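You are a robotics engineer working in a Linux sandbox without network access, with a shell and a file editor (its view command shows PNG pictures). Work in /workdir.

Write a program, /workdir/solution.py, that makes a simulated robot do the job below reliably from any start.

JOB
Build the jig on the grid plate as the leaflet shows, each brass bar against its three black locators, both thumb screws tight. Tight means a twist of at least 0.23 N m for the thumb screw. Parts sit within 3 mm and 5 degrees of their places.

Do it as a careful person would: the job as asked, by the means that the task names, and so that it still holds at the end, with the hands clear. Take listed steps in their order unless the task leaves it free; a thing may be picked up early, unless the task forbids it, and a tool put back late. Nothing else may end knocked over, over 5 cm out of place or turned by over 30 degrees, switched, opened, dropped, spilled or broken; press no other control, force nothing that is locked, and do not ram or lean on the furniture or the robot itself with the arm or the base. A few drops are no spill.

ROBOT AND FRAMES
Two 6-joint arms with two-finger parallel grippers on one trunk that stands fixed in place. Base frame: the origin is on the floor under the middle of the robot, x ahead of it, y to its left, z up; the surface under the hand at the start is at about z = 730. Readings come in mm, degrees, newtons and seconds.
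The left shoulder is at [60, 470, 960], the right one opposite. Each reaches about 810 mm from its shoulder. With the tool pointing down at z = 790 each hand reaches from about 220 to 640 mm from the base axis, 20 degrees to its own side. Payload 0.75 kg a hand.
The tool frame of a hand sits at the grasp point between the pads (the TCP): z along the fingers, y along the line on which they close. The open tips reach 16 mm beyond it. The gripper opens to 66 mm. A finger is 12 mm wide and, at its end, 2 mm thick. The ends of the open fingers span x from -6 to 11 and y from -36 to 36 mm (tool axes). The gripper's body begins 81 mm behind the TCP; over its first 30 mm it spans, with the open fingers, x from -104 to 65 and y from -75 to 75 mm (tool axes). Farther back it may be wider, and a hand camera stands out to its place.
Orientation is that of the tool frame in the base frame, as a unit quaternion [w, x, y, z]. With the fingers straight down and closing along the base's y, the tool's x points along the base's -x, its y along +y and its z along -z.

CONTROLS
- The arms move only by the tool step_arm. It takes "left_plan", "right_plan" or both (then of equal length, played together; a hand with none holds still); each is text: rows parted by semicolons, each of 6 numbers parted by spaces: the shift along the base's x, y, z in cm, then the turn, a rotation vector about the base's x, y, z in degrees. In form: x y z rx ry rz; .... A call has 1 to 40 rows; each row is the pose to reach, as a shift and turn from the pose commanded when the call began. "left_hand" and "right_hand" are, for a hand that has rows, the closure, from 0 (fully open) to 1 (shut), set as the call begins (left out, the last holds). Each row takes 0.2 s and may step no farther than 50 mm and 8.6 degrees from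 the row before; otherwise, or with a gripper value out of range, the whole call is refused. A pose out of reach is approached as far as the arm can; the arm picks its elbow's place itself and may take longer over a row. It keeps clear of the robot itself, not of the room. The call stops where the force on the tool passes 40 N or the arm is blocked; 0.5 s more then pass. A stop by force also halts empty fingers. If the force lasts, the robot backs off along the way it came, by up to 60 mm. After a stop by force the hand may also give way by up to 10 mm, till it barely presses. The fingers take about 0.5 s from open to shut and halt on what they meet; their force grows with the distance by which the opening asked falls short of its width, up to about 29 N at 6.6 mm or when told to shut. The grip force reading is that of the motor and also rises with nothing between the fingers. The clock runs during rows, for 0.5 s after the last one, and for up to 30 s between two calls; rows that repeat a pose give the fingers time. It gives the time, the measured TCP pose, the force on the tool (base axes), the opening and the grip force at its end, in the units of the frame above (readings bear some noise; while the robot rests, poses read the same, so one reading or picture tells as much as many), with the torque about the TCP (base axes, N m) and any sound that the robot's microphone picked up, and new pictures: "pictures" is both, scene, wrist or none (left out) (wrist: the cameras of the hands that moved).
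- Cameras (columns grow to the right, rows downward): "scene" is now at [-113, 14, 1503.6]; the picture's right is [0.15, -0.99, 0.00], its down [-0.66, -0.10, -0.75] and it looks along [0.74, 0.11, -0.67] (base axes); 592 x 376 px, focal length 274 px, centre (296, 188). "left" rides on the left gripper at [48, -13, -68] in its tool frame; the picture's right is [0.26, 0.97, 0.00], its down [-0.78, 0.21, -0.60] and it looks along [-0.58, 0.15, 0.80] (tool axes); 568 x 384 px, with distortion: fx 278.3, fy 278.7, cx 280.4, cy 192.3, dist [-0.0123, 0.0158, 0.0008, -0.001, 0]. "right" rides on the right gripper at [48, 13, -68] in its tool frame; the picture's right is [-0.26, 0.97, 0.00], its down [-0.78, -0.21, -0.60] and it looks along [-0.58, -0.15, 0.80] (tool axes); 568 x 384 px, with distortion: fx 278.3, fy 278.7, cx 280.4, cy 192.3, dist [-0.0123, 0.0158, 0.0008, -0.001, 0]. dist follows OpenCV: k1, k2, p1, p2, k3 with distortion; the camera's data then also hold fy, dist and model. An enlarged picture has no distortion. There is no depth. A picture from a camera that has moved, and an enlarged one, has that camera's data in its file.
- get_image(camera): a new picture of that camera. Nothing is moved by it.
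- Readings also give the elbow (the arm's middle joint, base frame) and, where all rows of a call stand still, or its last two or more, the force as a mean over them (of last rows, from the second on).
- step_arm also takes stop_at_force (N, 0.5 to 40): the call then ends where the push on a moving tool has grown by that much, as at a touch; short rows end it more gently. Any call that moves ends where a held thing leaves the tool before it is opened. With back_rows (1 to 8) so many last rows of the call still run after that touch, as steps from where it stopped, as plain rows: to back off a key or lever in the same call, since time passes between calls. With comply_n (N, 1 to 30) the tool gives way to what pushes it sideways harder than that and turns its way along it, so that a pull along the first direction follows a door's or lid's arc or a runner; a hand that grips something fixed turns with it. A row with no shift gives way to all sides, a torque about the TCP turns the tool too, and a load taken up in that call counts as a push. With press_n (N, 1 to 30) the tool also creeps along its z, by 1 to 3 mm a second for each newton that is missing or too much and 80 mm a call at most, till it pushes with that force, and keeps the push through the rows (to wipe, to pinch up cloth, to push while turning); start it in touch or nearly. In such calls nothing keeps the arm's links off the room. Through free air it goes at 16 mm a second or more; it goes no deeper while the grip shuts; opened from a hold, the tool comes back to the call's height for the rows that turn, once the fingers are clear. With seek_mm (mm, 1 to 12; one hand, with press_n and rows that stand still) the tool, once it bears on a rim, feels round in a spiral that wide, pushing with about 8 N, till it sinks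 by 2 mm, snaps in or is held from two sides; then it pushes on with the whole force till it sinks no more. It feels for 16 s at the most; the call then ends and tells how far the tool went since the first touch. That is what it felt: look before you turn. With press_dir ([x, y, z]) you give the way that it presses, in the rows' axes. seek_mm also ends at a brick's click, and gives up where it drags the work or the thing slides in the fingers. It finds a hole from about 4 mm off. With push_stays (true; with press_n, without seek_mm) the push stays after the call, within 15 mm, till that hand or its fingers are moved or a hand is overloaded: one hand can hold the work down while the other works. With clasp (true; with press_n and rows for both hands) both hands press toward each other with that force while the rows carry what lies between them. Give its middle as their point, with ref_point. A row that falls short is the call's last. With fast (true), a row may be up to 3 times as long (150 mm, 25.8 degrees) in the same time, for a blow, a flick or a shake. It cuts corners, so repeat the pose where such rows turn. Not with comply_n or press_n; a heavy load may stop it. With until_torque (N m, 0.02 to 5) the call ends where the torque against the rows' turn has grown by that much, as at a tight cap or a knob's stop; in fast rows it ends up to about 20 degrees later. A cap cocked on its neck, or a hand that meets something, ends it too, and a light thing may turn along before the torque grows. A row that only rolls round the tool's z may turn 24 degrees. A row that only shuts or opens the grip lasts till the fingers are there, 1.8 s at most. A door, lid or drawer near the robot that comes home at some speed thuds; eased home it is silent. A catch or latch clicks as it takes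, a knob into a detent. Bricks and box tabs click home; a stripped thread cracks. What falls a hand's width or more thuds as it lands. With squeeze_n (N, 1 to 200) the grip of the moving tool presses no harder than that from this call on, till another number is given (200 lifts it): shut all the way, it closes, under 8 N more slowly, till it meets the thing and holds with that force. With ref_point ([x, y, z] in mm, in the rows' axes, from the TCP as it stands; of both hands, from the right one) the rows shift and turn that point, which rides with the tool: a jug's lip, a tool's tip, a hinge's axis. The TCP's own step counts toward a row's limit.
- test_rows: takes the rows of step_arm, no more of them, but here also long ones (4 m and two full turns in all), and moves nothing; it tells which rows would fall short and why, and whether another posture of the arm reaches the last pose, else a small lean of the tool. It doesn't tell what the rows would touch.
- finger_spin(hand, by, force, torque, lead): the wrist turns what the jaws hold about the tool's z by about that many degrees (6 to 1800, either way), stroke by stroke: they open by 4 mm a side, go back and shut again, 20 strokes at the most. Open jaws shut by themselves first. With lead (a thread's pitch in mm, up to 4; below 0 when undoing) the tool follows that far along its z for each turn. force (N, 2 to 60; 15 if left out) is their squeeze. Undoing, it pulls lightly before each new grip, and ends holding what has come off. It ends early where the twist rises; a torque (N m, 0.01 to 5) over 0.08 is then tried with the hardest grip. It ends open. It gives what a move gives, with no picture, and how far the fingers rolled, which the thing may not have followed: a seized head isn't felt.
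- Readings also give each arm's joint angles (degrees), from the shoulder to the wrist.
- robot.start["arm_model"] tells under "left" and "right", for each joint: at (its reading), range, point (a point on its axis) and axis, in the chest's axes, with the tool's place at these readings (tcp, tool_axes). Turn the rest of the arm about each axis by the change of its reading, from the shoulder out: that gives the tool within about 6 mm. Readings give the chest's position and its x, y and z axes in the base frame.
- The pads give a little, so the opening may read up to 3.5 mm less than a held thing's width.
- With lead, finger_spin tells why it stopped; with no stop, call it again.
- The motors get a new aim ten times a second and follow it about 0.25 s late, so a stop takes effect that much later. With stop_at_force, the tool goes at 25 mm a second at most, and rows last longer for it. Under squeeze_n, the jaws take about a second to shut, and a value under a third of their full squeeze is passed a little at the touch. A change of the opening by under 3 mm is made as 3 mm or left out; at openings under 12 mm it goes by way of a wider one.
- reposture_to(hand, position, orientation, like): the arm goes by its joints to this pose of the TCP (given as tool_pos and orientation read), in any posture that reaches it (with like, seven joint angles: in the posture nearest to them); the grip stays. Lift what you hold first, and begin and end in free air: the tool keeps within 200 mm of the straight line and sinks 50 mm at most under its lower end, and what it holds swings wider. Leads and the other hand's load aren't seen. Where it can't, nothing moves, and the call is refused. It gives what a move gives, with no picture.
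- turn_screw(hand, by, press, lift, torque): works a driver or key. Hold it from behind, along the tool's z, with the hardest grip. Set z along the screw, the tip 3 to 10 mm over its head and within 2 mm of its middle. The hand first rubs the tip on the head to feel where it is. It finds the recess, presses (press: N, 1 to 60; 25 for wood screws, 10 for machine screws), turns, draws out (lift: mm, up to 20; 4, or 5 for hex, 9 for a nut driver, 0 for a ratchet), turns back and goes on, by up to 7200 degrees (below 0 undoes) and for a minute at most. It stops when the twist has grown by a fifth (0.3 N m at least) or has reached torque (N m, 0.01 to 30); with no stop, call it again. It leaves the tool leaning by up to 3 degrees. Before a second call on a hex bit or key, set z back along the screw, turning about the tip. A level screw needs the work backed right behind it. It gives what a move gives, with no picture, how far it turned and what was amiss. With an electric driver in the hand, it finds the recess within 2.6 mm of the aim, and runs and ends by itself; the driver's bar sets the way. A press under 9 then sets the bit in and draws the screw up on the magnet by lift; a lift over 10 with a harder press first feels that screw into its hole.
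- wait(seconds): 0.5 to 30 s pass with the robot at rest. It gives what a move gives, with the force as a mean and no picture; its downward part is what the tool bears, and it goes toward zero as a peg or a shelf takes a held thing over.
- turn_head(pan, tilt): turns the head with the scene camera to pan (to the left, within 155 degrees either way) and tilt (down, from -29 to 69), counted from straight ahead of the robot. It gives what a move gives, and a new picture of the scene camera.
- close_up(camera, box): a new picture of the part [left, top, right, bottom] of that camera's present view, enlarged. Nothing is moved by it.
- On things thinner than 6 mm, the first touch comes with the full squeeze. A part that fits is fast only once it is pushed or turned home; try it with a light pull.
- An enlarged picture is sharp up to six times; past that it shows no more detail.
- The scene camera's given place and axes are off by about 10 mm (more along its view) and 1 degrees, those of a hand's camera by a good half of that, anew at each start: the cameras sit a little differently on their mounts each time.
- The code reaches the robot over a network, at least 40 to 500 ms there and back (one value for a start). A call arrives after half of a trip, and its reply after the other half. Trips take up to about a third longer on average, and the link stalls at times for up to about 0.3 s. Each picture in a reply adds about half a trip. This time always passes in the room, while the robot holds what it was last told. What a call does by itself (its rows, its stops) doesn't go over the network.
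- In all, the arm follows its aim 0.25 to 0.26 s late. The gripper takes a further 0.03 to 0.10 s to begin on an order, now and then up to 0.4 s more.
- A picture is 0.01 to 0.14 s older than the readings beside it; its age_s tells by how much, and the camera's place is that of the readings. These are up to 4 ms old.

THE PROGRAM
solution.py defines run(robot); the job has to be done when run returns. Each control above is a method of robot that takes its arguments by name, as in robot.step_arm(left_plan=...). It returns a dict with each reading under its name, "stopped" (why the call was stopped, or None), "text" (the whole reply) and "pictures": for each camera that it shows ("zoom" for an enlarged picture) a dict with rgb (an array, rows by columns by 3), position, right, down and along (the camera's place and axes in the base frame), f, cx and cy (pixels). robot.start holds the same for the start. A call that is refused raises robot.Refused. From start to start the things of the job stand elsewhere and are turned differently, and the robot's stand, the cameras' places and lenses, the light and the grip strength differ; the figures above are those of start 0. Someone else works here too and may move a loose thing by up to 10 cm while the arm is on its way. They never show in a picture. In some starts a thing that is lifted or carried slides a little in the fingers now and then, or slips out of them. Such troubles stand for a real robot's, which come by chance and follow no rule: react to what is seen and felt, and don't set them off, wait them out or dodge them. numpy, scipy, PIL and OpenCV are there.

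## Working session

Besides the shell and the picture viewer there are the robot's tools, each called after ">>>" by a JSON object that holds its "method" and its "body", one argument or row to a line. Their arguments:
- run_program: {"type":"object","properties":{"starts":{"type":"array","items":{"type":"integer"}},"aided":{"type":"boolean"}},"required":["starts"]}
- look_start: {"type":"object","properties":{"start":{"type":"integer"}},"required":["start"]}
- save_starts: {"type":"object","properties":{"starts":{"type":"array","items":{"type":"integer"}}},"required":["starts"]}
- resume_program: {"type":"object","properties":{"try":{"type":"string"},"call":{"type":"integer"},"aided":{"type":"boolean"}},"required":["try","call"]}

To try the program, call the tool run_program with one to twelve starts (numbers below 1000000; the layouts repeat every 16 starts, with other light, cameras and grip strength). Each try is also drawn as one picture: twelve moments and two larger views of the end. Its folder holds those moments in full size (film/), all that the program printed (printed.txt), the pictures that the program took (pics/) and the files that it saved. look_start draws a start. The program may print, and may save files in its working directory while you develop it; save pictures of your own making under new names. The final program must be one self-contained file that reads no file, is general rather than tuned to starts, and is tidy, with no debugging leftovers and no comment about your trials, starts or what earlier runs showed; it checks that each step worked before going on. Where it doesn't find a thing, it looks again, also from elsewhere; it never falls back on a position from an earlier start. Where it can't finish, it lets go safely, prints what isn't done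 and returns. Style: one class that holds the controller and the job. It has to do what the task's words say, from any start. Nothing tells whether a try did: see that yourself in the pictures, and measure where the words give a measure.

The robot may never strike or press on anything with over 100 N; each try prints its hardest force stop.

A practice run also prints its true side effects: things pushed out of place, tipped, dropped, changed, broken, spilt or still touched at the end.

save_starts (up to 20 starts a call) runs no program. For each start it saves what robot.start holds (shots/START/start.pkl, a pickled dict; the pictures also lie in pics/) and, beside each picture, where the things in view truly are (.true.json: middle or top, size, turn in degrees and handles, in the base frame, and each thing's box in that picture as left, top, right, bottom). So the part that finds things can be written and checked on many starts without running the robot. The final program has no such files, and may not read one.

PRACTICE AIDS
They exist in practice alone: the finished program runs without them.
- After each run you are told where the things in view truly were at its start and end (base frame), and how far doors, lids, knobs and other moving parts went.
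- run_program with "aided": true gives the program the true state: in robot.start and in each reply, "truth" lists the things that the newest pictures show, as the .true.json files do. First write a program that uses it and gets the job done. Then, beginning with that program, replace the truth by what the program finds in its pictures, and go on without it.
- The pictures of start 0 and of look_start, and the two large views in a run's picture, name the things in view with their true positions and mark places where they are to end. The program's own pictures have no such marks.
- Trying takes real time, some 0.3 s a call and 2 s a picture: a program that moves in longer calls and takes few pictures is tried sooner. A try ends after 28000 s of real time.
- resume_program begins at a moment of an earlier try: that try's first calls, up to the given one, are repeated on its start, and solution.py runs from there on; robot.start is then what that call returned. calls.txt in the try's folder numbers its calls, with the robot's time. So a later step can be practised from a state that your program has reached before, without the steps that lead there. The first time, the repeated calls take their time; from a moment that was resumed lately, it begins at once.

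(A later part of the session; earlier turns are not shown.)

>>> {"method": "run_program", "body": {
  "starts": [8,9,10,11,12,13,14,15],
  "aided": true
}}

```text
start 8: the program ran to its end; ended at 5 s after 5 calls; force stops 0; side effects: none; picture: runs/008_start8/film.png
truly, at the start (base frame, mm): rest pad middle [408.0, -54.0, 742.0], turned 13.0 degrees; rest pad middle [368.0, 158.0, 742.0], turned 117.0 degrees; locator middle [489.0, 168.0, 763.0], turned 157.0 degrees; locator middle [521.0, 230.0, 763.0], turned -90.0 degrees; locator middle [404.0, 314.0, 749.0], turned 130.0 degrees; heel post middle [398.0, 230.0, 750.0], turned 52.0 degrees; brass bar middle [609.0, 182.0, 750.0], turned -82.0 degrees; strap clamp middle [585.0, 316.0, 748.0], turned 110.0 degrees; rest pad middle [378.0, -414.0, 742.0], turned 17.0 degrees; rest pad middle [366.0, -89.0, 742.0], turned 24.0 degrees; locator middle [521.0, -210.0, 763.0], turned -90.0 degrees; locator middle [521.0, -270.0, 763.0], turned -90.0 degrees; locator middle [521.0, -330.0, 763.0], turned -90.0 degrees; heel post middle [409.0, -393.0, 744.0], turned 49.0 degrees; brass bar middle [653.0, -158.0, 750.0], turned -175.0 degrees; strap clamp middle [594.0, -294.0, 748.0], turned 25.0 degrees
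truly, at the end (base frame, mm): rest pad middle [408.0, -54.0, 742.0], turned 13.0 degrees; rest pad middle [368.0, 158.0, 742.0], turned 117.0 degrees; locator middle [489.0, 168.0, 763.0], turned 157.0 degrees; locator middle [521.0, 230.0, 763.0], turned -90.0 degrees; locator middle [404.0, 314.0, 749.0], turned 130.0 degrees; heel post middle [398.0, 230.0, 750.0], turned 52.0 degrees; brass bar middle [609.0, 182.0, 750.0], turned -82.0 degrees; strap clamp middle [585.0, 316.0, 748.0], turned 110.0 degrees; rest pad middle [378.0, -414.0, 742.0], turned 17.0 degrees; rest pad middle [366.0, -89.0, 742.0], turned 24.0 degrees; locator middle [521.0, -210.0, 763.0], turned -90.0 degrees; locator middle [521.0, -270.0, 763.0], turned -90.0 degrees; locator middle [521.0, -330.0, 763.0], turned -90.0 degrees; heel post middle [409.0, -393.0, 744.0], turned 49.0 degrees; brass bar middle [653.0, -158.0, 750.0], turned -175.0 degrees; strap clamp middle [594.0, -294.0, 748.0], turned 25.0 degrees

start 9: the program ran to its end; ended at 6 s after 5 calls; force stops 0; side effects: none; picture: runs/008_start9/film.png
truly, at the start (base frame, mm): rest pad middle [396.0, 337.0, 742.0], turned -24.0 degrees; rest pad middle [459.0, 230.0, 756.0], turned -90.0 degrees; locator middle [521.0, 170.0, 763.0], turned -90.0 degrees; locator middle [521.0, 230.0, 763.0], turned -90.0 degrees; locator middle [521.0, 290.0, 763.0], turned -90.0 degrees; heel post middle [371.0, 263.0, 740.0], turned 91.0 degrees; brass bar middle [644.0, 127.0, 750.0], turned -12.0 degrees; strap clamp middle [599.0, 335.0, 748.0], turned -4.0 degrees; rest pad middle [362.0, 64.0, 742.0], turned -89.0 degrees; rest pad middle [394.0, -79.0, 742.0], turned 144.0 degrees; locator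 middle [521.0, -210.0, 763.0], turned -90.0 degrees; locator middle [521.0, -270.0, 763.0], turned -90.0 degrees; locator middle [486.0, -383.0, 762.0], turned 48.0 degrees; heel post middle [408.0, -419.0, 750.0], turned -177.0 degrees; brass bar middle [610.0, -244.0, 750.0], turned -112.0 degrees; strap clamp middle [561.0, -419.0, 748.0], turned -95.0 degrees
truly, at the end (base frame, mm): rest pad middle [396.0, 337.0, 742.0], turned -24.0 degrees; rest pad middle [459.0, 230.0, 756.0], turned -90.0 degrees; locator middle [521.0, 170.0, 763.0], turned -90.0 degrees; locator middle [521.0, 230.0, 763.0], turned -90.0 degrees; locator middle [521.0, 290.0, 763.0], turned -90.0 degrees; heel post middle [371.0, 263.0, 740.0], turned 91.0 degrees; brass bar middle [644.0, 127.0, 750.0], turned -12.0 degrees; strap clamp middle [599.0, 335.0, 748.0], turned -4.0 degrees; rest pad middle [362.0, 64.0, 742.0], turned -89.0 degrees; rest pad middle [394.0, -79.0, 742.0], turned 144.0 degrees; locator middle [521.0, -210.0, 763.0], turned -90.0 degrees; locator middle [521.0, -270.0, 763.0], turned -90.0 degrees; locator middle [486.0, -383.0, 762.0], turned 48.0 degrees; heel post middle [408.0, -419.0, 750.0], turned -177.0 degrees; brass bar middle [610.0, -244.0, 750.0], turned -112.0 degrees; strap clamp middle [561.0, -419.0, 748.0], turned -95.0 degrees

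start 10: the program ran to its end; ended at 6 s after 5 calls; force stops 0; side effects: none; picture: runs/008_start10/film.png
truly, at the start (base frame, mm): rest pad middle [428.0, 151.0, 742.0], turned 139.0 degrees; rest pad middle [437.0, 336.0, 742.0], turned -170.0 degrees; locator middle [571.0, 120.0, 763.0], turned -90.0 degrees; locator middle [571.0, 180.0, 763.0], turned -90.0 degrees; locator middle [571.0, 240.0, 763.0], turned -90.0 degrees; heel post middle [461.0, 233.0, 750.0], turned -120.0 degrees; brass bar middle [674.0, 140.0, 750.0], turned -90.0 degrees; strap clamp middle [710.0, 313.0, 748.0], turned -17.0 degrees; rest pad middle [440.0, -422.0, 742.0], turned -100.0 degrees; rest pad middle [438.0, -313.0, 742.0], turned 32.0 degrees; locator middle [571.0, -260.0, 763.0], turned -90.0 degrees; locator middle [571.0, -320.0, 763.0], turned -90.0 degrees; locator middle [538.0, -374.0, 761.0], turned 180.0 degrees; heel post middle [411.0, -370.0, 750.0], turned -105.0 degrees; brass bar middle [674.0, -280.0, 750.0], turned -90.0 degrees; strap clamp middle [726.0, -375.0, 748.0], turned 90.0 degrees
truly, at the end (base frame, mm): rest pad middle [428.0, 151.0, 742.0], turned 139.0 degrees; rest pad middle [437.0, 336.0, 742.0], turned -170.0 degrees; locator middle [571.0, 120.0, 763.0], turned -90.0 degrees; locator middle [571.0, 180.0, 763.0], turned -90.0 degrees; locator middle [571.0, 240.0, 763.0], turned -90.0 degrees; heel post middle [461.0, 233.0, 750.0], turned -120.0 degrees; brass bar middle [674.0, 140.0, 750.0], turned -90.0 degrees; strap clamp middle [710.0, 313.0, 748.0], turned -17.0 degrees; rest pad middle [440.0, -422.0, 742.0], turned -100.0 degrees; rest pad middle [438.0, -313.0, 742.0], turned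 32.0 degrees; locator middle [571.0, -260.0, 763.0], turned -90.0 degrees; locator middle [571.0, -320.0, 763.0], turned -90.0 degrees; locator middle [538.0, -374.0, 761.0], turned 180.0 degrees; heel post middle [411.0, -370.0, 750.0], turned -105.0 degrees; brass bar middle [674.0, -280.0, 750.0], turned -90.0 degrees; strap clamp middle [726.0, -375.0, 748.0], turned 90.0 degrees

start 11: the program ran to its end; ended at 8 s after 5 calls; force stops 0; side effects: none; picture: runs/008_start11/film.png
truly, at the start (base frame, mm): rest pad middle [374.0, 170.0, 742.0], turned -114.0 degrees; rest pad middle [386.0, 260.0, 742.0], turned -113.0 degrees; locator middle [521.0, 170.0, 763.0], turned -90.0 degrees; locator middle [489.0, 229.0, 763.0], turned -173.0 degrees; locator middle [521.0, 290.0, 763.0], turned -90.0 degrees; heel post middle [404.0, 351.0, 750.0], turned 88.0 degrees; brass bar middle [624.0, 190.0, 750.0], turned -90.0 degrees; strap clamp middle [651.0, 336.0, 748.0], turned 12.0 degrees; rest pad middle [379.0, -150.0, 742.0], turned -143.0 degrees; rest pad middle [380.0, -223.0, 742.0], turned 142.0 degrees; locator middle [521.0, -210.0, 763.0], turned -90.0 degrees; locator middle [407.0, -285.0, 749.0], turned 47.0 degrees; locator middle [424.0, -346.0, 761.0], turned -161.0 degrees; heel post middle [419.0, -429.0, 750.0], turned 69.0 degrees; brass bar middle [624.0, -230.0, 750.0], turned -90.0 degrees; strap clamp middle [684.0, -372.0, 748.0], turned 177.0 degrees
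truly, at the end (base frame, mm): rest pad middle [374.0, 170.0, 742.0], turned -114.0 degrees; rest pad middle [386.0, 260.0, 742.0], turned -113.0 degrees; locator middle [521.0, 170.0, 763.0], turned -90.0 degrees; locator middle [489.0, 229.0, 763.0], turned -173.0 degrees; locator middle [521.0, 290.0, 763.0], turned -90.0 degrees; heel post middle [404.0, 351.0, 750.0], turned 88.0 degrees; brass bar middle [624.0, 190.0, 750.0], turned -90.0 degrees; strap clamp middle [651.0, 336.0, 748.0], turned 12.0 degrees; rest pad middle [379.0, -150.0, 742.0], turned -143.0 degrees; rest pad middle [380.0, -223.0, 742.0], turned 142.0 degrees; locator middle [521.0, -210.0, 763.0], turned -90.0 degrees; locator middle [407.0, -285.0, 749.0], turned 47.0 degrees; locator middle [424.0, -346.0, 761.0], turned -161.0 degrees; heel post middle [419.0, -429.0, 750.0], turned 69.0 degrees; brass bar middle [624.0, -230.0, 750.0], turned -90.0 degrees; strap clamp middle [684.0, -372.0, 748.0], turned 177.0 degrees

start 12: the program ran to its end; ended at 5 s after 5 calls; force stops 0; side effects: none; picture: runs/008_start12/film.png
truly, at the start (base frame, mm): rest pad middle [392.0, 0.0, 742.0], turned -41.0 degrees; rest pad middle [385.0, 43.0, 742.0], turned 151.0 degrees; locator middle [521.0, 170.0, 763.0], turned -90.0 degrees; locator middle [521.0, 230.0, 763.0], turned -90.0 degrees; locator middle [521.0, 290.0, 763.0], turned -90.0 degrees; heel post middle [411.0, 215.0, 750.0], turned -104.0 degrees; brass bar middle [575.0, 200.0, 750.0], turned 170.0 degrees; strap clamp middle [700.0, 276.0, 748.0], turned 122.0 degrees; rest pad middle [363.0, -193.0, 742.0], turned -165.0 degrees; rest pad middle [393.0, -98.0, 742.0], turned 5.0 degrees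; locator middle [521.0, -210.0, 763.0], turned -90.0 degrees; locator middle [521.0, -270.0, 763.0], turned -90.0 degrees; locator middle [521.0, -330.0, 763.0], turned -90.0 degrees; heel post middle [387.0, -266.0, 750.0], turned -24.0 degrees; brass bar middle [624.0, -230.0, 750.0], turned -90.0 degrees; strap clamp middle [673.0, -311.0, 748.0], turned 76.0 degrees
truly, at the end (base frame, mm): rest pad middle [392.0, 0.0, 742.0], turned -41.0 degrees; rest pad middle [385.0, 43.0, 742.0], turned 151.0 degrees; locator middle [521.0, 170.0, 763.0], turned -90.0 degrees; locator middle [521.0, 230.0, 763.0], turned -90.0 degrees; locator middle [521.0, 290.0, 763.0], turned -90.0 degrees; heel post middle [411.0, 215.0, 750.0], turned -104.0 degrees; brass bar middle [575.0, 200.0, 750.0], turned 170.0 degrees; strap clamp middle [700.0, 276.0, 748.0], turned 122.0 degrees; rest pad middle [363.0, -193.0, 742.0], turned -165.0 degrees; rest pad middle [393.0, -98.0, 742.0], turned 5.0 degrees; locator middle [521.0, -210.0, 763.0], turned -90.0 degrees; locator middle [521.0, -270.0, 763.0], turned -90.0 degrees; locator middle [521.0, -330.0, 763.0], turned -90.0 degrees; heel post middle [387.0, -266.0, 750.0], turned -24.0 degrees; brass bar middle [624.0, -230.0, 750.0], turned -90.0 degrees; strap clamp middle [673.0, -311.0, 748.0], turned 76.0 degrees

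start 13: the program ran to its end; ended at 5 s after 5 calls; force stops 0; side effects: none; picture: runs/008_start13/film.png
truly, at the start (base frame, mm): rest pad middle [417.0, 8.0, 742.0], turned 29.0 degrees; rest pad middle [456.0, 122.0, 742.0], turned 165.0 degrees; locator middle [571.0, 220.0, 763.0], turned -90.0 degrees; locator middle [459.0, 293.0, 749.0], turned 131.0 degrees; locator middle [461.0, 341.0, 749.0], turned 176.0 degrees; heel post middle [421.0, 178.0, 750.0], turned 119.0 degrees; brass bar middle [655.0, 254.0, 750.0], turned 110.0 degrees; strap clamp middle [690.0, 377.0, 748.0], turned 91.0 degrees; rest pad middle [475.0, -142.0, 754.0], turned -173.0 degrees; rest pad middle [432.0, -204.0, 742.0], turned 143.0 degrees; locator middle [538.0, -173.0, 761.0], turned -134.0 degrees; locator middle [571.0, -220.0, 763.0], turned -90.0 degrees; locator middle [571.0, -280.0, 763.0], turned -90.0 degrees; heel post middle [443.0, -290.0, 750.0], turned -82.0 degrees; brass bar middle [674.0, -180.0, 750.0], turned -90.0 degrees; strap clamp middle [668.0, -359.0, 748.0], turned -137.0 degrees
truly, at the end (base frame, mm): rest pad middle [417.0, 8.0, 742.0], turned 29.0 degrees; locator middle [571.0, 220.0, 763.0], turned -90.0 degrees; locator middle [459.0, 293.0, 749.0], turned 131.0 degrees; locator middle [461.0, 341.0, 749.0], turned 176.0 degrees; heel post middle [421.0, 178.0, 750.0], turned 119.0 degrees; brass bar middle [655.0, 254.0, 750.0], turned 110.0 degrees; strap clamp middle [690.0, 377.0, 748.0], turned 91.0 degrees; rest pad middle [475.0, -142.0, 754.0], turned -173.0 degrees; rest pad middle [432.0, -204.0, 742.0], turned 143.0 degrees; locator middle [538.0, -173.0, 761.0], turned -134.0 degrees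; locator middle [571.0, -220.0, 763.0], turned -90.0 degrees; locator middle [571.0, -280.0, 763.0], turned -90.0 degrees; heel post middle [443.0, -290.0, 750.0], turned -82.0 degrees; brass bar middle [674.0, -180.0, 750.0], turned -90.0 degrees; strap clamp middle [668.0, -359.0, 748.0], turned -137.0 degrees; datum ball middle [472.0, 222.0, 766.0], turned -6.0 degrees

start 14: the program ran to its end; ended at 7 s after 5 calls; force stops 0; side effects: none; picture: runs/008_start14/film.png
truly, at the start (base frame, mm): rest pad middle [381.0, 11.0, 742.0], turned -78.0 degrees; rest pad middle [363.0, 55.0, 742.0], turned 139.0 degrees; locator middle [521.0, 170.0, 763.0], turned -90.0 degrees; locator middle [491.0, 237.0, 763.0], turned -99.0 degrees; locator middle [410.0, 277.0, 746.0], turned -93.0 degrees; heel post middle [404.0, 165.0, 750.0], turned -141.0 degrees; brass bar middle [624.0, 190.0, 750.0], turned -90.0 degrees; strap clamp middle [607.0, 364.0, 748.0], turned 72.0 degrees; rest pad middle [408.0, -110.0, 742.0], turned 172.0 degrees; rest pad middle [459.0, -270.0, 756.0], turned -90.0 degrees; locator middle [521.0, -210.0, 763.0], turned -90.0 degrees; locator middle [521.0, -270.0, 763.0], turned -90.0 degrees; locator middle [423.0, -308.0, 761.0], turned 91.0 degrees; heel post middle [390.0, -223.0, 750.0], turned -138.0 degrees; brass bar middle [654.0, -242.0, 750.0], turned 55.0 degrees; strap clamp middle [619.0, -333.0, 748.0], turned 144.0 degrees
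truly, at the end (base frame, mm): rest pad middle [381.0, 11.0, 742.0], turned -78.0 degrees; rest pad middle [363.0, 55.0, 742.0], turned 139.0 degrees; locator middle [521.0, 170.0, 763.0], turned -90.0 degrees; locator middle [491.0, 237.0, 763.0], turned -99.0 degrees; locator middle [410.0, 277.0, 746.0], turned -93.0 degrees; heel post middle [404.0, 165.0, 750.0], turned -141.0 degrees; brass bar middle [624.0, 190.0, 750.0], turned -90.0 degrees; strap clamp middle [607.0, 364.0, 748.0], turned 72.0 degrees; rest pad middle [408.0, -110.0, 742.0], turned 172.0 degrees; rest pad middle [459.0, -270.0, 756.0], turned -90.0 degrees; locator middle [521.0, -210.0, 763.0], turned -90.0 degrees; locator middle [521.0, -270.0, 763.0], turned -90.0 degrees; locator middle [423.0, -308.0, 761.0], turned 91.0 degrees; heel post middle [390.0, -223.0, 750.0], turned -138.0 degrees; brass bar middle [654.0, -242.0, 750.0], turned 55.0 degrees; strap clamp middle [619.0, -333.0, 748.0], turned 144.0 degrees

start 15: the program ran to its end; ended at 6 s after 5 calls; force stops 0; side effects: none; picture: runs/008_start15/film.png
truly, at the start (base frame, mm): rest pad middle [427.0, 354.0, 742.0], turned 66.0 degrees; rest pad middle [426.0, 242.0, 742.0], turned -164.0 degrees; locator middle [571.0, 220.0, 763.0], turned -90.0 degrees; locator middle [571.0, 280.0, 763.0], turned -90.0 degrees; locator middle [571.0, 340.0, 763.0], turned -90.0 degrees; heel post middle [538.0, 390.0, 762.0], turned 138.0 degrees; brass bar middle [674.0, 240.0, 750.0], turned -90.0 degrees; strap clamp middle [740.0, 306.0, 748.0], turned -29.0 degrees; rest pad middle [463.0, -215.0, 742.0], turned 124.0 degrees; rest pad middle [382.0, -200.0, 742.0], turned 75.0 degrees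; locator middle [429.0, -162.0, 744.0], turned 95.0 degrees; locator middle [571.0, -220.0, 763.0], turned -90.0 degrees; locator middle [460.0, -264.0, 746.0], turned 92.0 degrees; heel post middle [439.0, 34.0, 750.0], turned 172.0 degrees; brass bar middle [674.0, -180.0, 750.0], turned -90.0 degrees; strap clamp middle [747.0, -292.0, 748.0], turned 121.0 degrees
truly, at the end (base frame, mm): rest pad middle [427.0, 354.0, 742.0], turned 66.0 degrees; rest pad middle [426.0, 242.0, 742.0], turned -164.0 degrees; locator middle [571.0, 220.0, 763.0], turned -90.0 degrees; locator middle [571.0, 280.0, 763.0], turned -90.0 degrees; locator middle [571.0, 340.0, 763.0], turned -90.0 degrees; heel post middle [538.0, 390.0, 762.0], turned 138.0 degrees; brass bar middle [674.0, 240.0, 750.0], turned -90.0 degrees; strap clamp middle [740.0, 306.0, 748.0], turned -29.0 degrees; rest pad middle [463.0, -215.0, 742.0], turned 124.0 degrees; rest pad middle [382.0, -200.0, 742.0], turned 75.0 degrees; locator middle [429.0, -162.0, 744.0], turned 95.0 degrees; locator middle [571.0, -220.0, 763.0], turned -90.0 degrees; locator middle [460.0, -264.0, 746.0], turned 92.0 degrees; heel post middle [439.0, 34.0, 750.0], turned 172.0 degrees; brass bar middle [674.0, -180.0, 750.0], turned -90.0 degrees; strap clamp middle [747.0, -292.0, 748.0], turned 121.0 degrees
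```

```bash
cd /workdir; python3 -c "
import cv2,numpy as np,glob,pickle
def d(s): return 'runs/%s_start%d/'%('007' if s<8 else '008',s)
for g in range(4):
    rows=[]
    for s in range(4*g,4*g+4):
        o=pickle.load(open(d(s)+'out.pkl','rb'))
        a=[x['pictures']['zoom']['rgb'][...,::-1] for x in o[1:]]
        row=np.hstack([a[1][:330],a[2][:330]]).copy()
        row=np.clip(row.astype(float)*min(2,110/row.mean()),0,255).astype(np.uint8)
        cv2.putText(row,str(s),(5,20),0,0.8,(0,255,255),2)
        rows.append(row)
    cv2.imwrite(f'pics/m{g}.png',np.vstack(rows))
ims=[]
for s in range(16):
    o=pickle.load(open(d(s)+'out.pkl','rb'))
    ims.append(o[1]['pictures']['zoom']['rgb'][40:340,70:520,::-1])
cv2.imwrite('pics/leafs.png',np.vstack([np.hstack(ims[4*i:4*i+4]) for i in range(4)]))
"
```

```text
(no output)
```

View /workdir/pics/leafs.png

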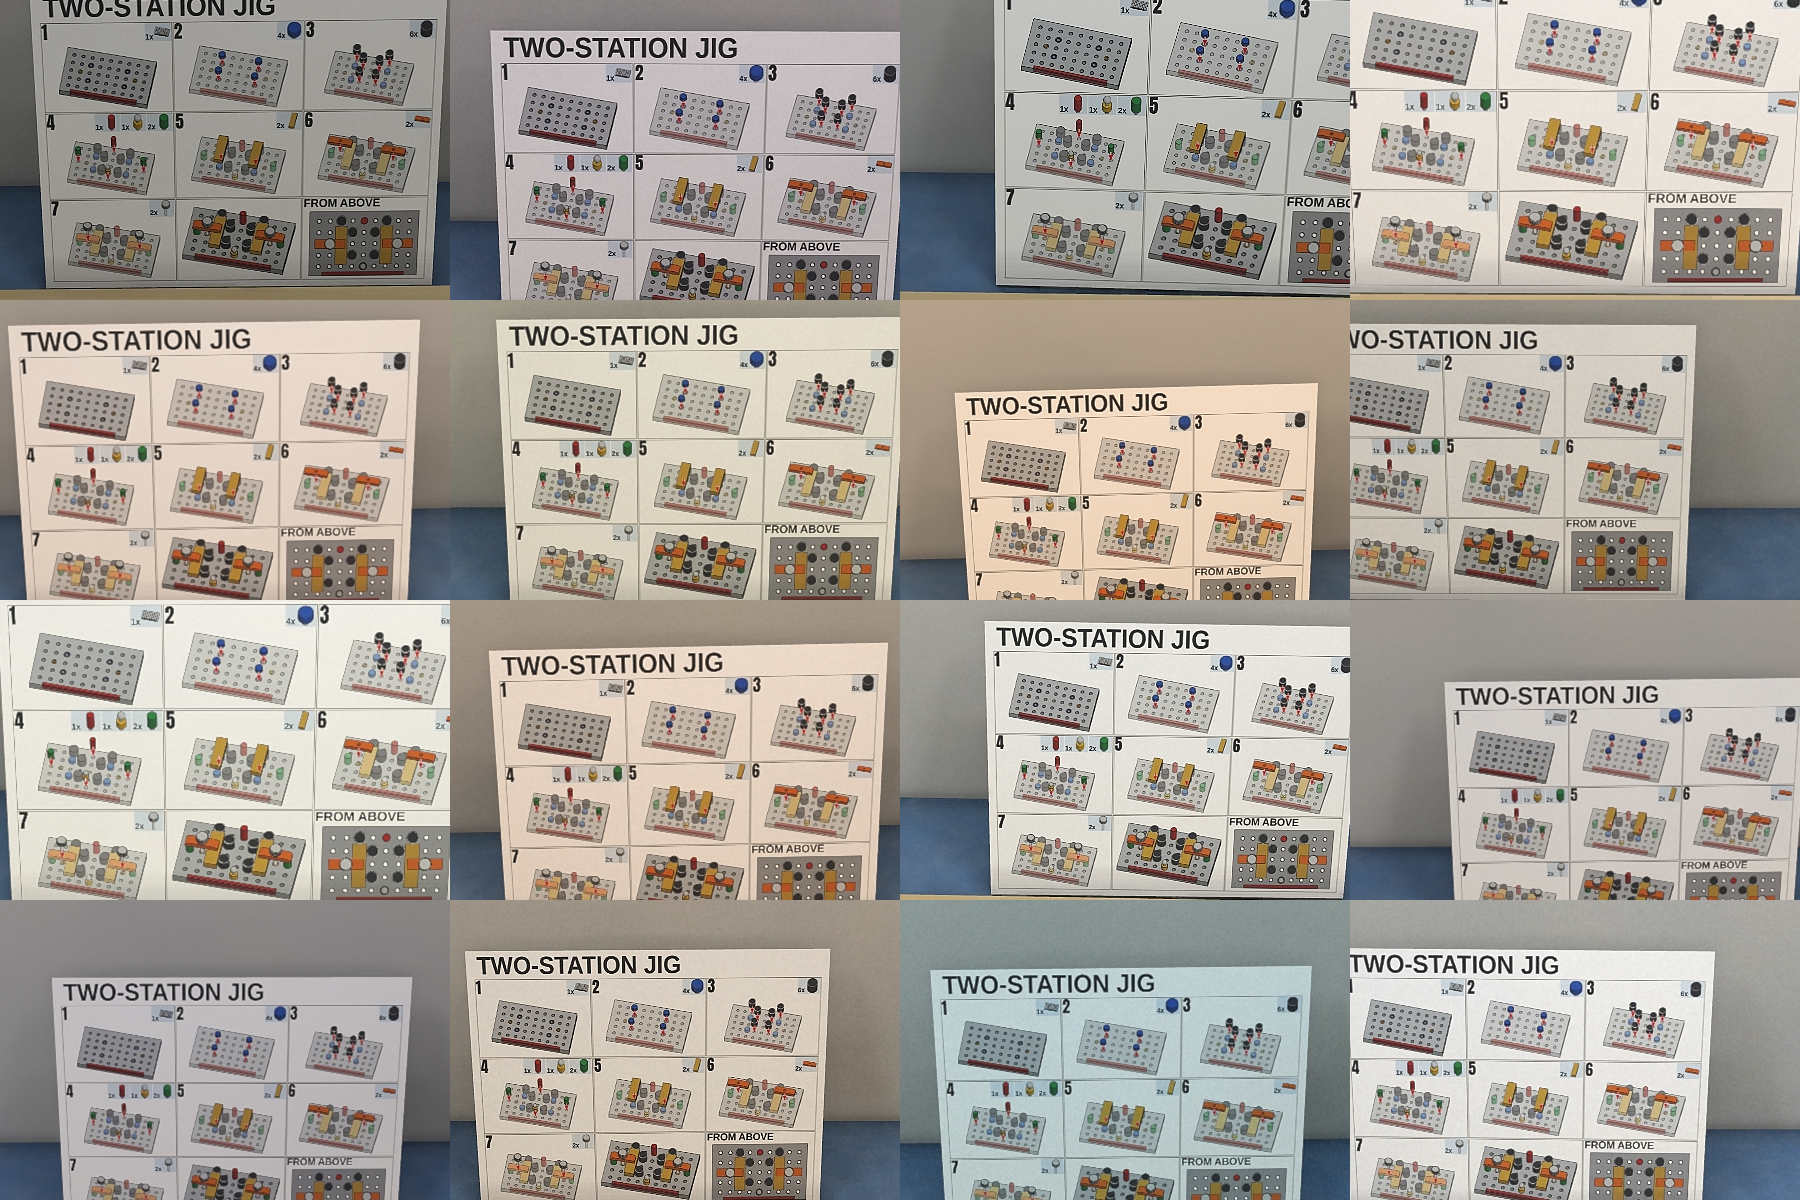

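View /workdir/pics/m0.png

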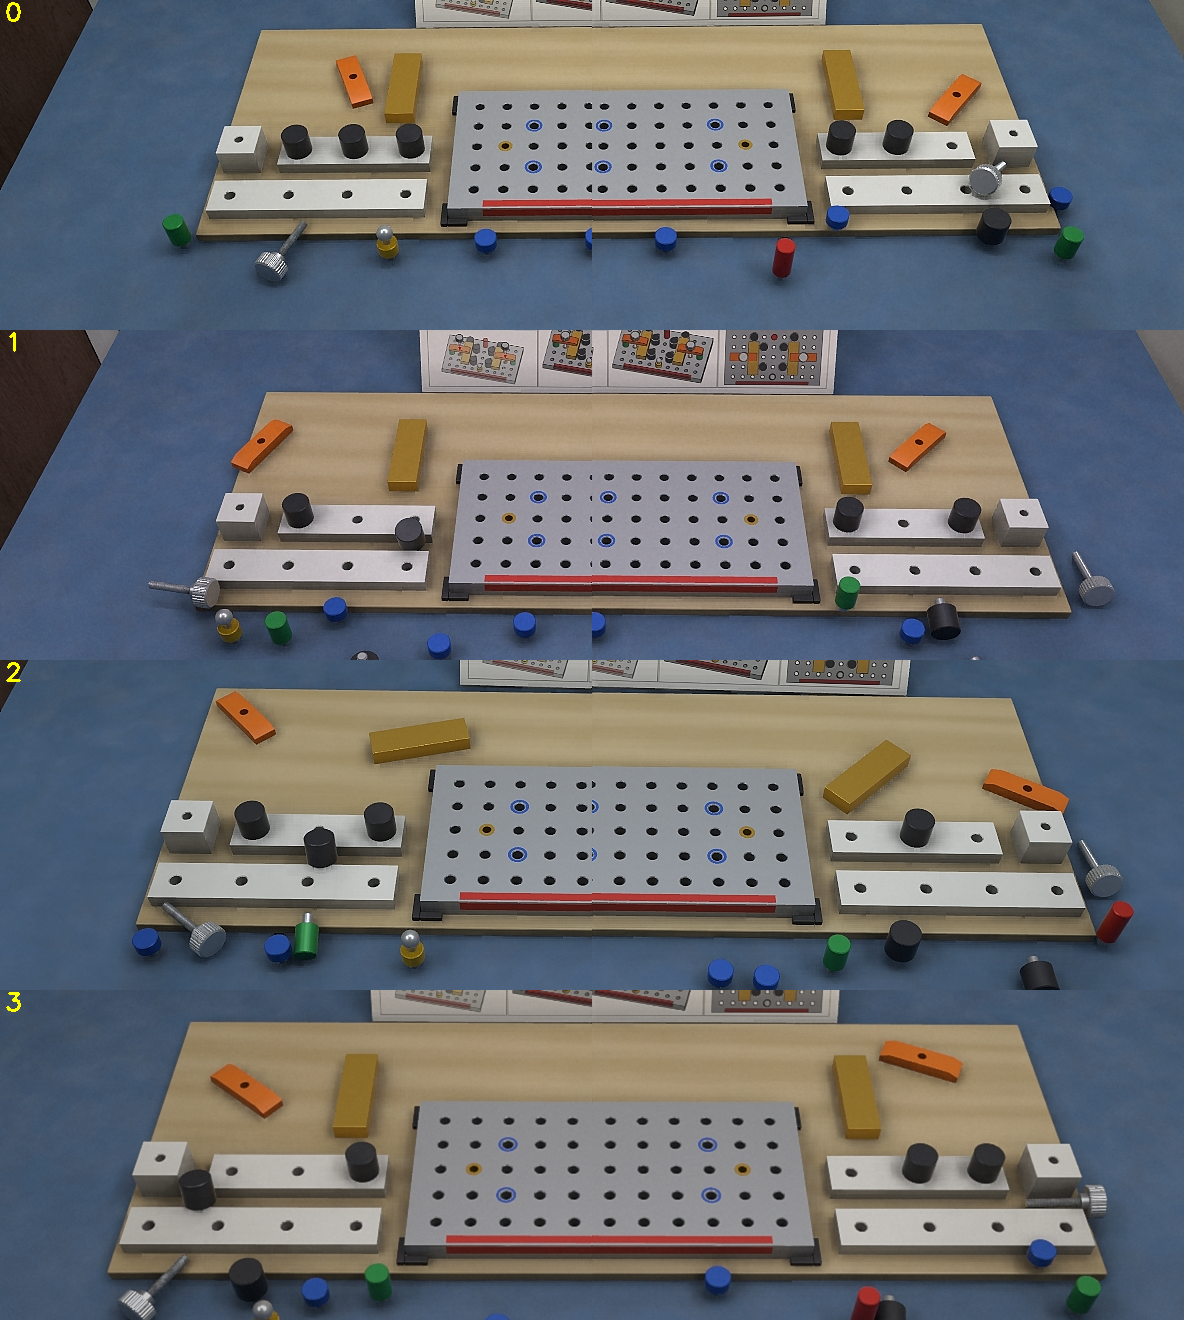

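View /workdir/pics/m1.png

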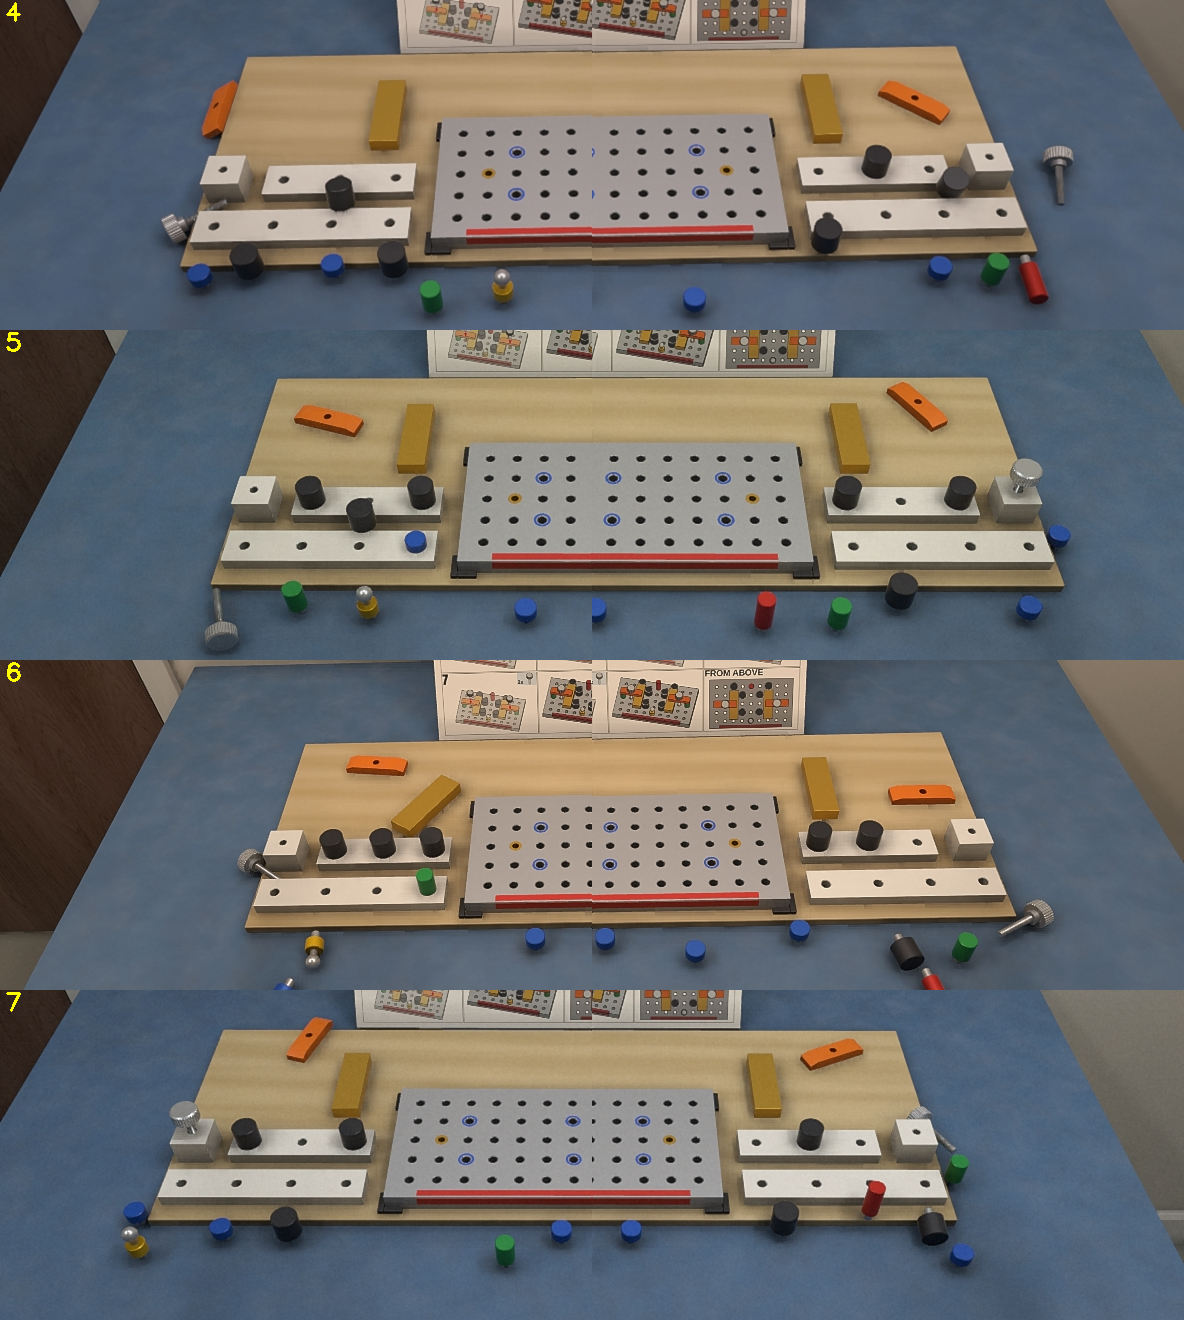

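View /workdir/pics/m2.png

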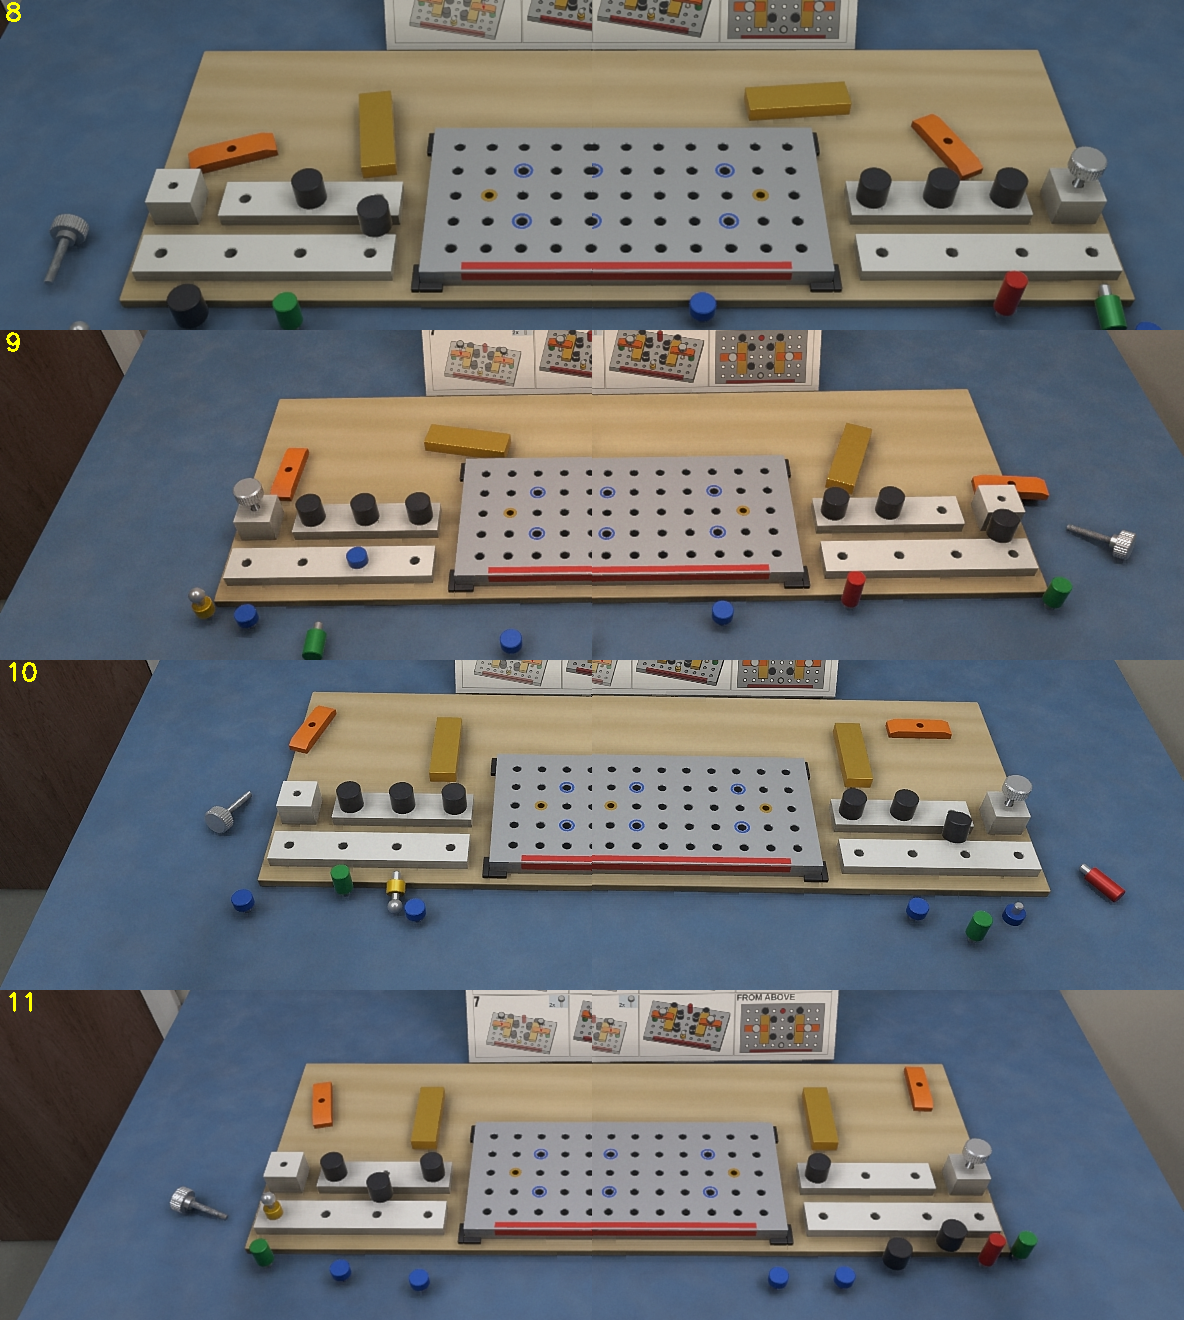

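View /workdir/pics/m3.png

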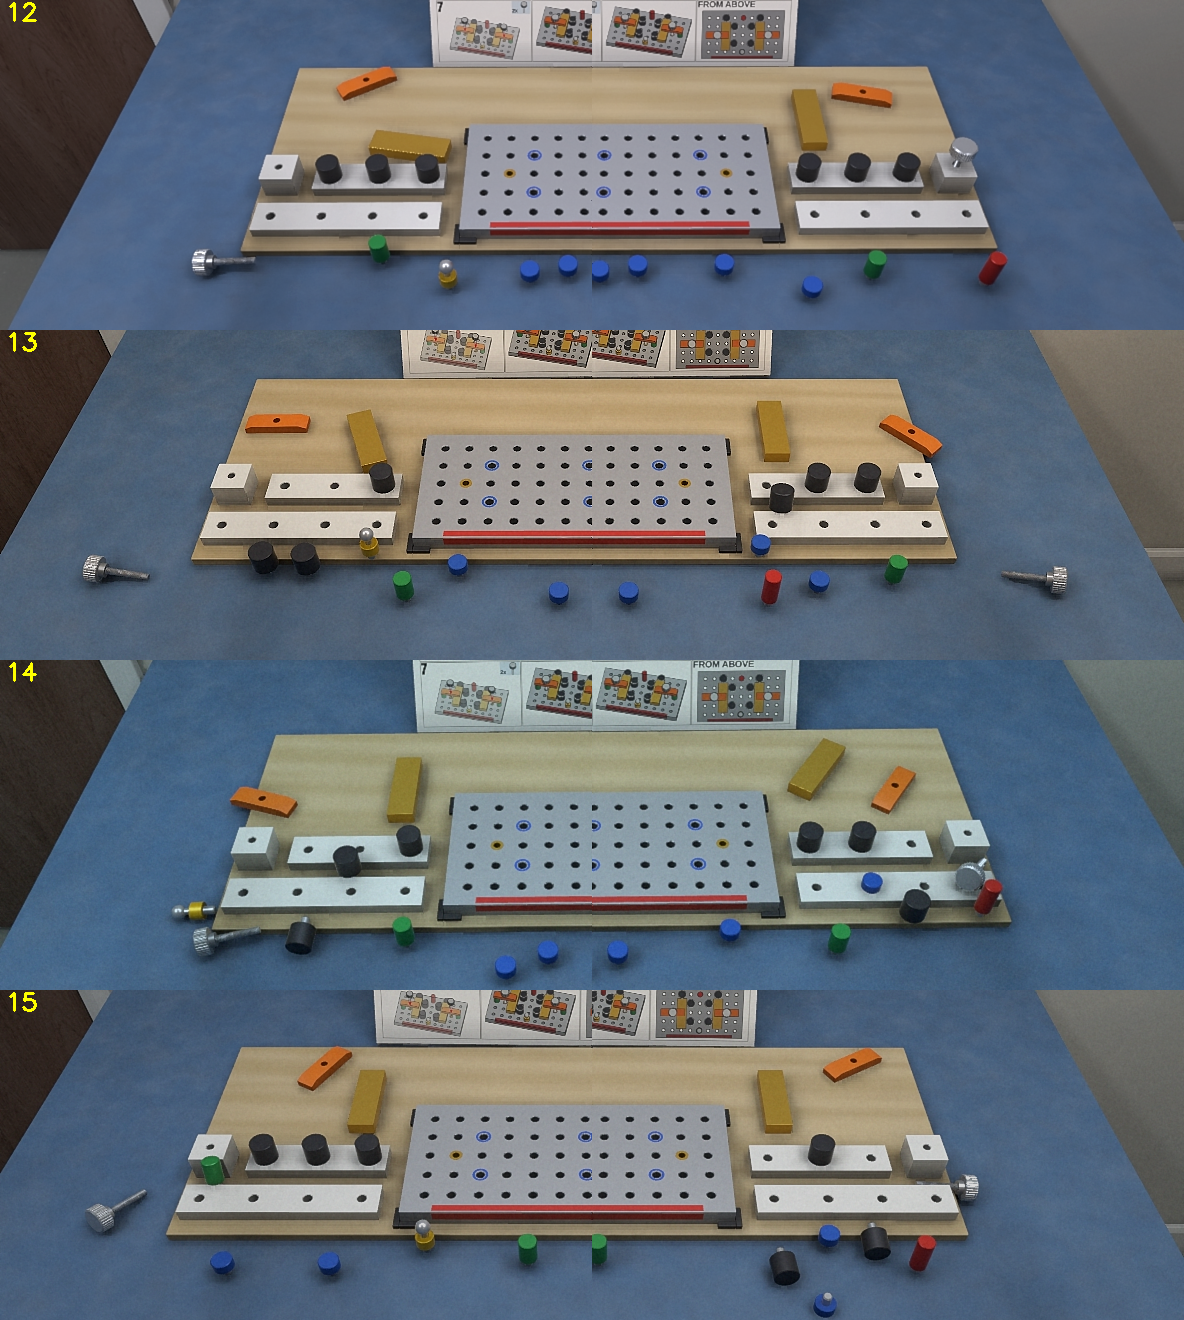

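```bash
mkdir -p /workdir/dev; cd /workdir
cat > dev/geo.py <<'EOF'
import pickle,numpy as np,cv2
o=pickle.load(open('runs/007_start0/out.pkl','rb'))
for k in (2,3):
    p=o[k]['pictures']['zoom']
    cv2.imwrite(f'pics/g{k}.png',cv2.resize(p['rgb'][...,::-1],None,fx=2,fy=2,interpolation=cv2.INTER_CUBIC))
def back(p,u,v,z):
    d=p['along']+p['right']*(u-p['cx'])/p['f']+p['down']*(v-p['cy'])/p['f']
    return p['position']+d*(z-p['position'][2])/d[2]
p=o[2]['pictures']['zoom']
print('rack holes',[back(p,u,v,756).round(1) for u,v in [(229.5,195),(288.5,195),(347,194.5),(405.5,194)]])
for z in (758,762): print('plate',[back(p,u,v,z).round(1) for u,v in [(505,145.5),(533.5,125),(533,166.5),(480,106.5),(474,189)]])
p=o[3]['pictures']['zoom']
print('rack holes',[back(p,u-592,v,756).round(1) for u,v in [(848,190),(906.5,190),(1025,189),(951.5,146)]])
for z in (758,762): print('plate',[back(p,u-592,v,z).round(1) for u,v in [(745,144.5),(715,124.5),(718.5,165.5)]])
EOF
python3 dev/geo.py
cat > solution.py <<'EOF'
import numpy as np, pickle, time
from scipy.spatial.transform import Rotation as Rot
def run(robot):
    st={'r':robot.start}
    def rot(q): return Rot.from_quat([q[1],q[2],q[3],q[0]])
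    def go(hand,p,R,**kw):
        r=st['r']; d=np.array(p)-np.array(r[hand+'_tool_pos']); rv=(R*rot(r[hand+'_orientation']).inv()).as_rotvec(degrees=True)
        n=int(max(np.linalg.norm(d)/35,np.linalg.norm(rv)/6))+1
        plan=';'.join('%.3f %.3f %.3f %.3f %.3f %.3f'%(tuple(d*(i+1)/n/10)+tuple(rv*(i+1)/n)) for i in range(n))
        t=time.time()
        st['r']=r=getattr(robot,'step_arm')(**{hand+'_plan':plan},**kw)
        print(hand,n,'rows real %.2f'%(time.time()-t),r['clock'],r['stopped'],r[hand+'_tool_pos'],r[hand+'_joint angles'])
        return r
    R0=Rot.from_quat([0,1,0,0])
    go('left',[250,560,1050],R0)
    out=[]
    robot.turn_head(pan=-15,tilt=45)
    for k,(yaw,hand) in enumerate([(0,0),(45,0),(90,1),(135,0),(-45,0),(-90,0)]):
        if k==4: go('right',[230,-120,1000],Rot.from_euler('z',45,degrees=True)*R0)
        R=Rot.from_euler('z',yaw,degrees=True)*Rot.from_euler('y',0,degrees=True)*R0
        r=go('right',[230,-120,1000],R,right_hand=hand)
        t=time.time()
        r=robot.close_up(camera='scene',box=[200,110,400,290])
        print('pic real %.2f'%(time.time()-t))
        out.append(r)
    # seen from the side by the other hand
    go('right',[330,-120,960],Rot.from_euler('z',0,degrees=True)*R0)
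    Rl=Rot.from_euler('z',-90,degrees=True)*Rot.from_euler('y',-55,degrees=True)*R0
    go('left',[330,120,1020],Rl)
    for yaw,hand in [(0,0),(0,1),(90,0),(90,1),(180,0)]:
        go('right',[330,-120,960],Rot.from_euler('z',yaw,degrees=True)*R0,right_hand=hand)
        t=time.time()
        out.append(robot.get_image(camera='left'))
        print('pic real %.2f'%(time.time()-t))
    pickle.dump(out,open('out.pkl','wb'))
EOF
```

```text
rack holes [array([508.4, 337.4, 756. ]), array([508.5, 277.5, 756. ]), array([509.2, 218.2, 756. ]), array([510. , 158.8, 756. ])]
plate [array([576.1,  60.3, 758. ]), array([606.6,  30.6, 758. ]), array([546.1,  29.9, 758. ]), array([635.1,  90.2, 758. ]), array([515.1,  89.3, 758. ])]
plate [array([572.3,  59.9, 762. ]), array([602.7,  30.5, 762. ]), array([542.5,  29.7, 762. ]), array([631. ,  89.7, 762. ]), array([511.7,  88.9, 762. ])]
rack holes [array([ 516. , -220.9,  756. ]), array([ 516.1, -280.6,  756. ]), array([ 517.7, -401.9,  756. ]), array([ 577.9, -340.3,  756. ])]
plate [array([ 577.8, -120.5,  758. ]), array([607.6, -90.4, 758. ]), array([547.7, -90.5, 758. ])]
plate [array([ 574. , -119.8,  762. ]), array([603.6, -89.9, 762. ]), array([544.1, -90. , 762. ])]
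```

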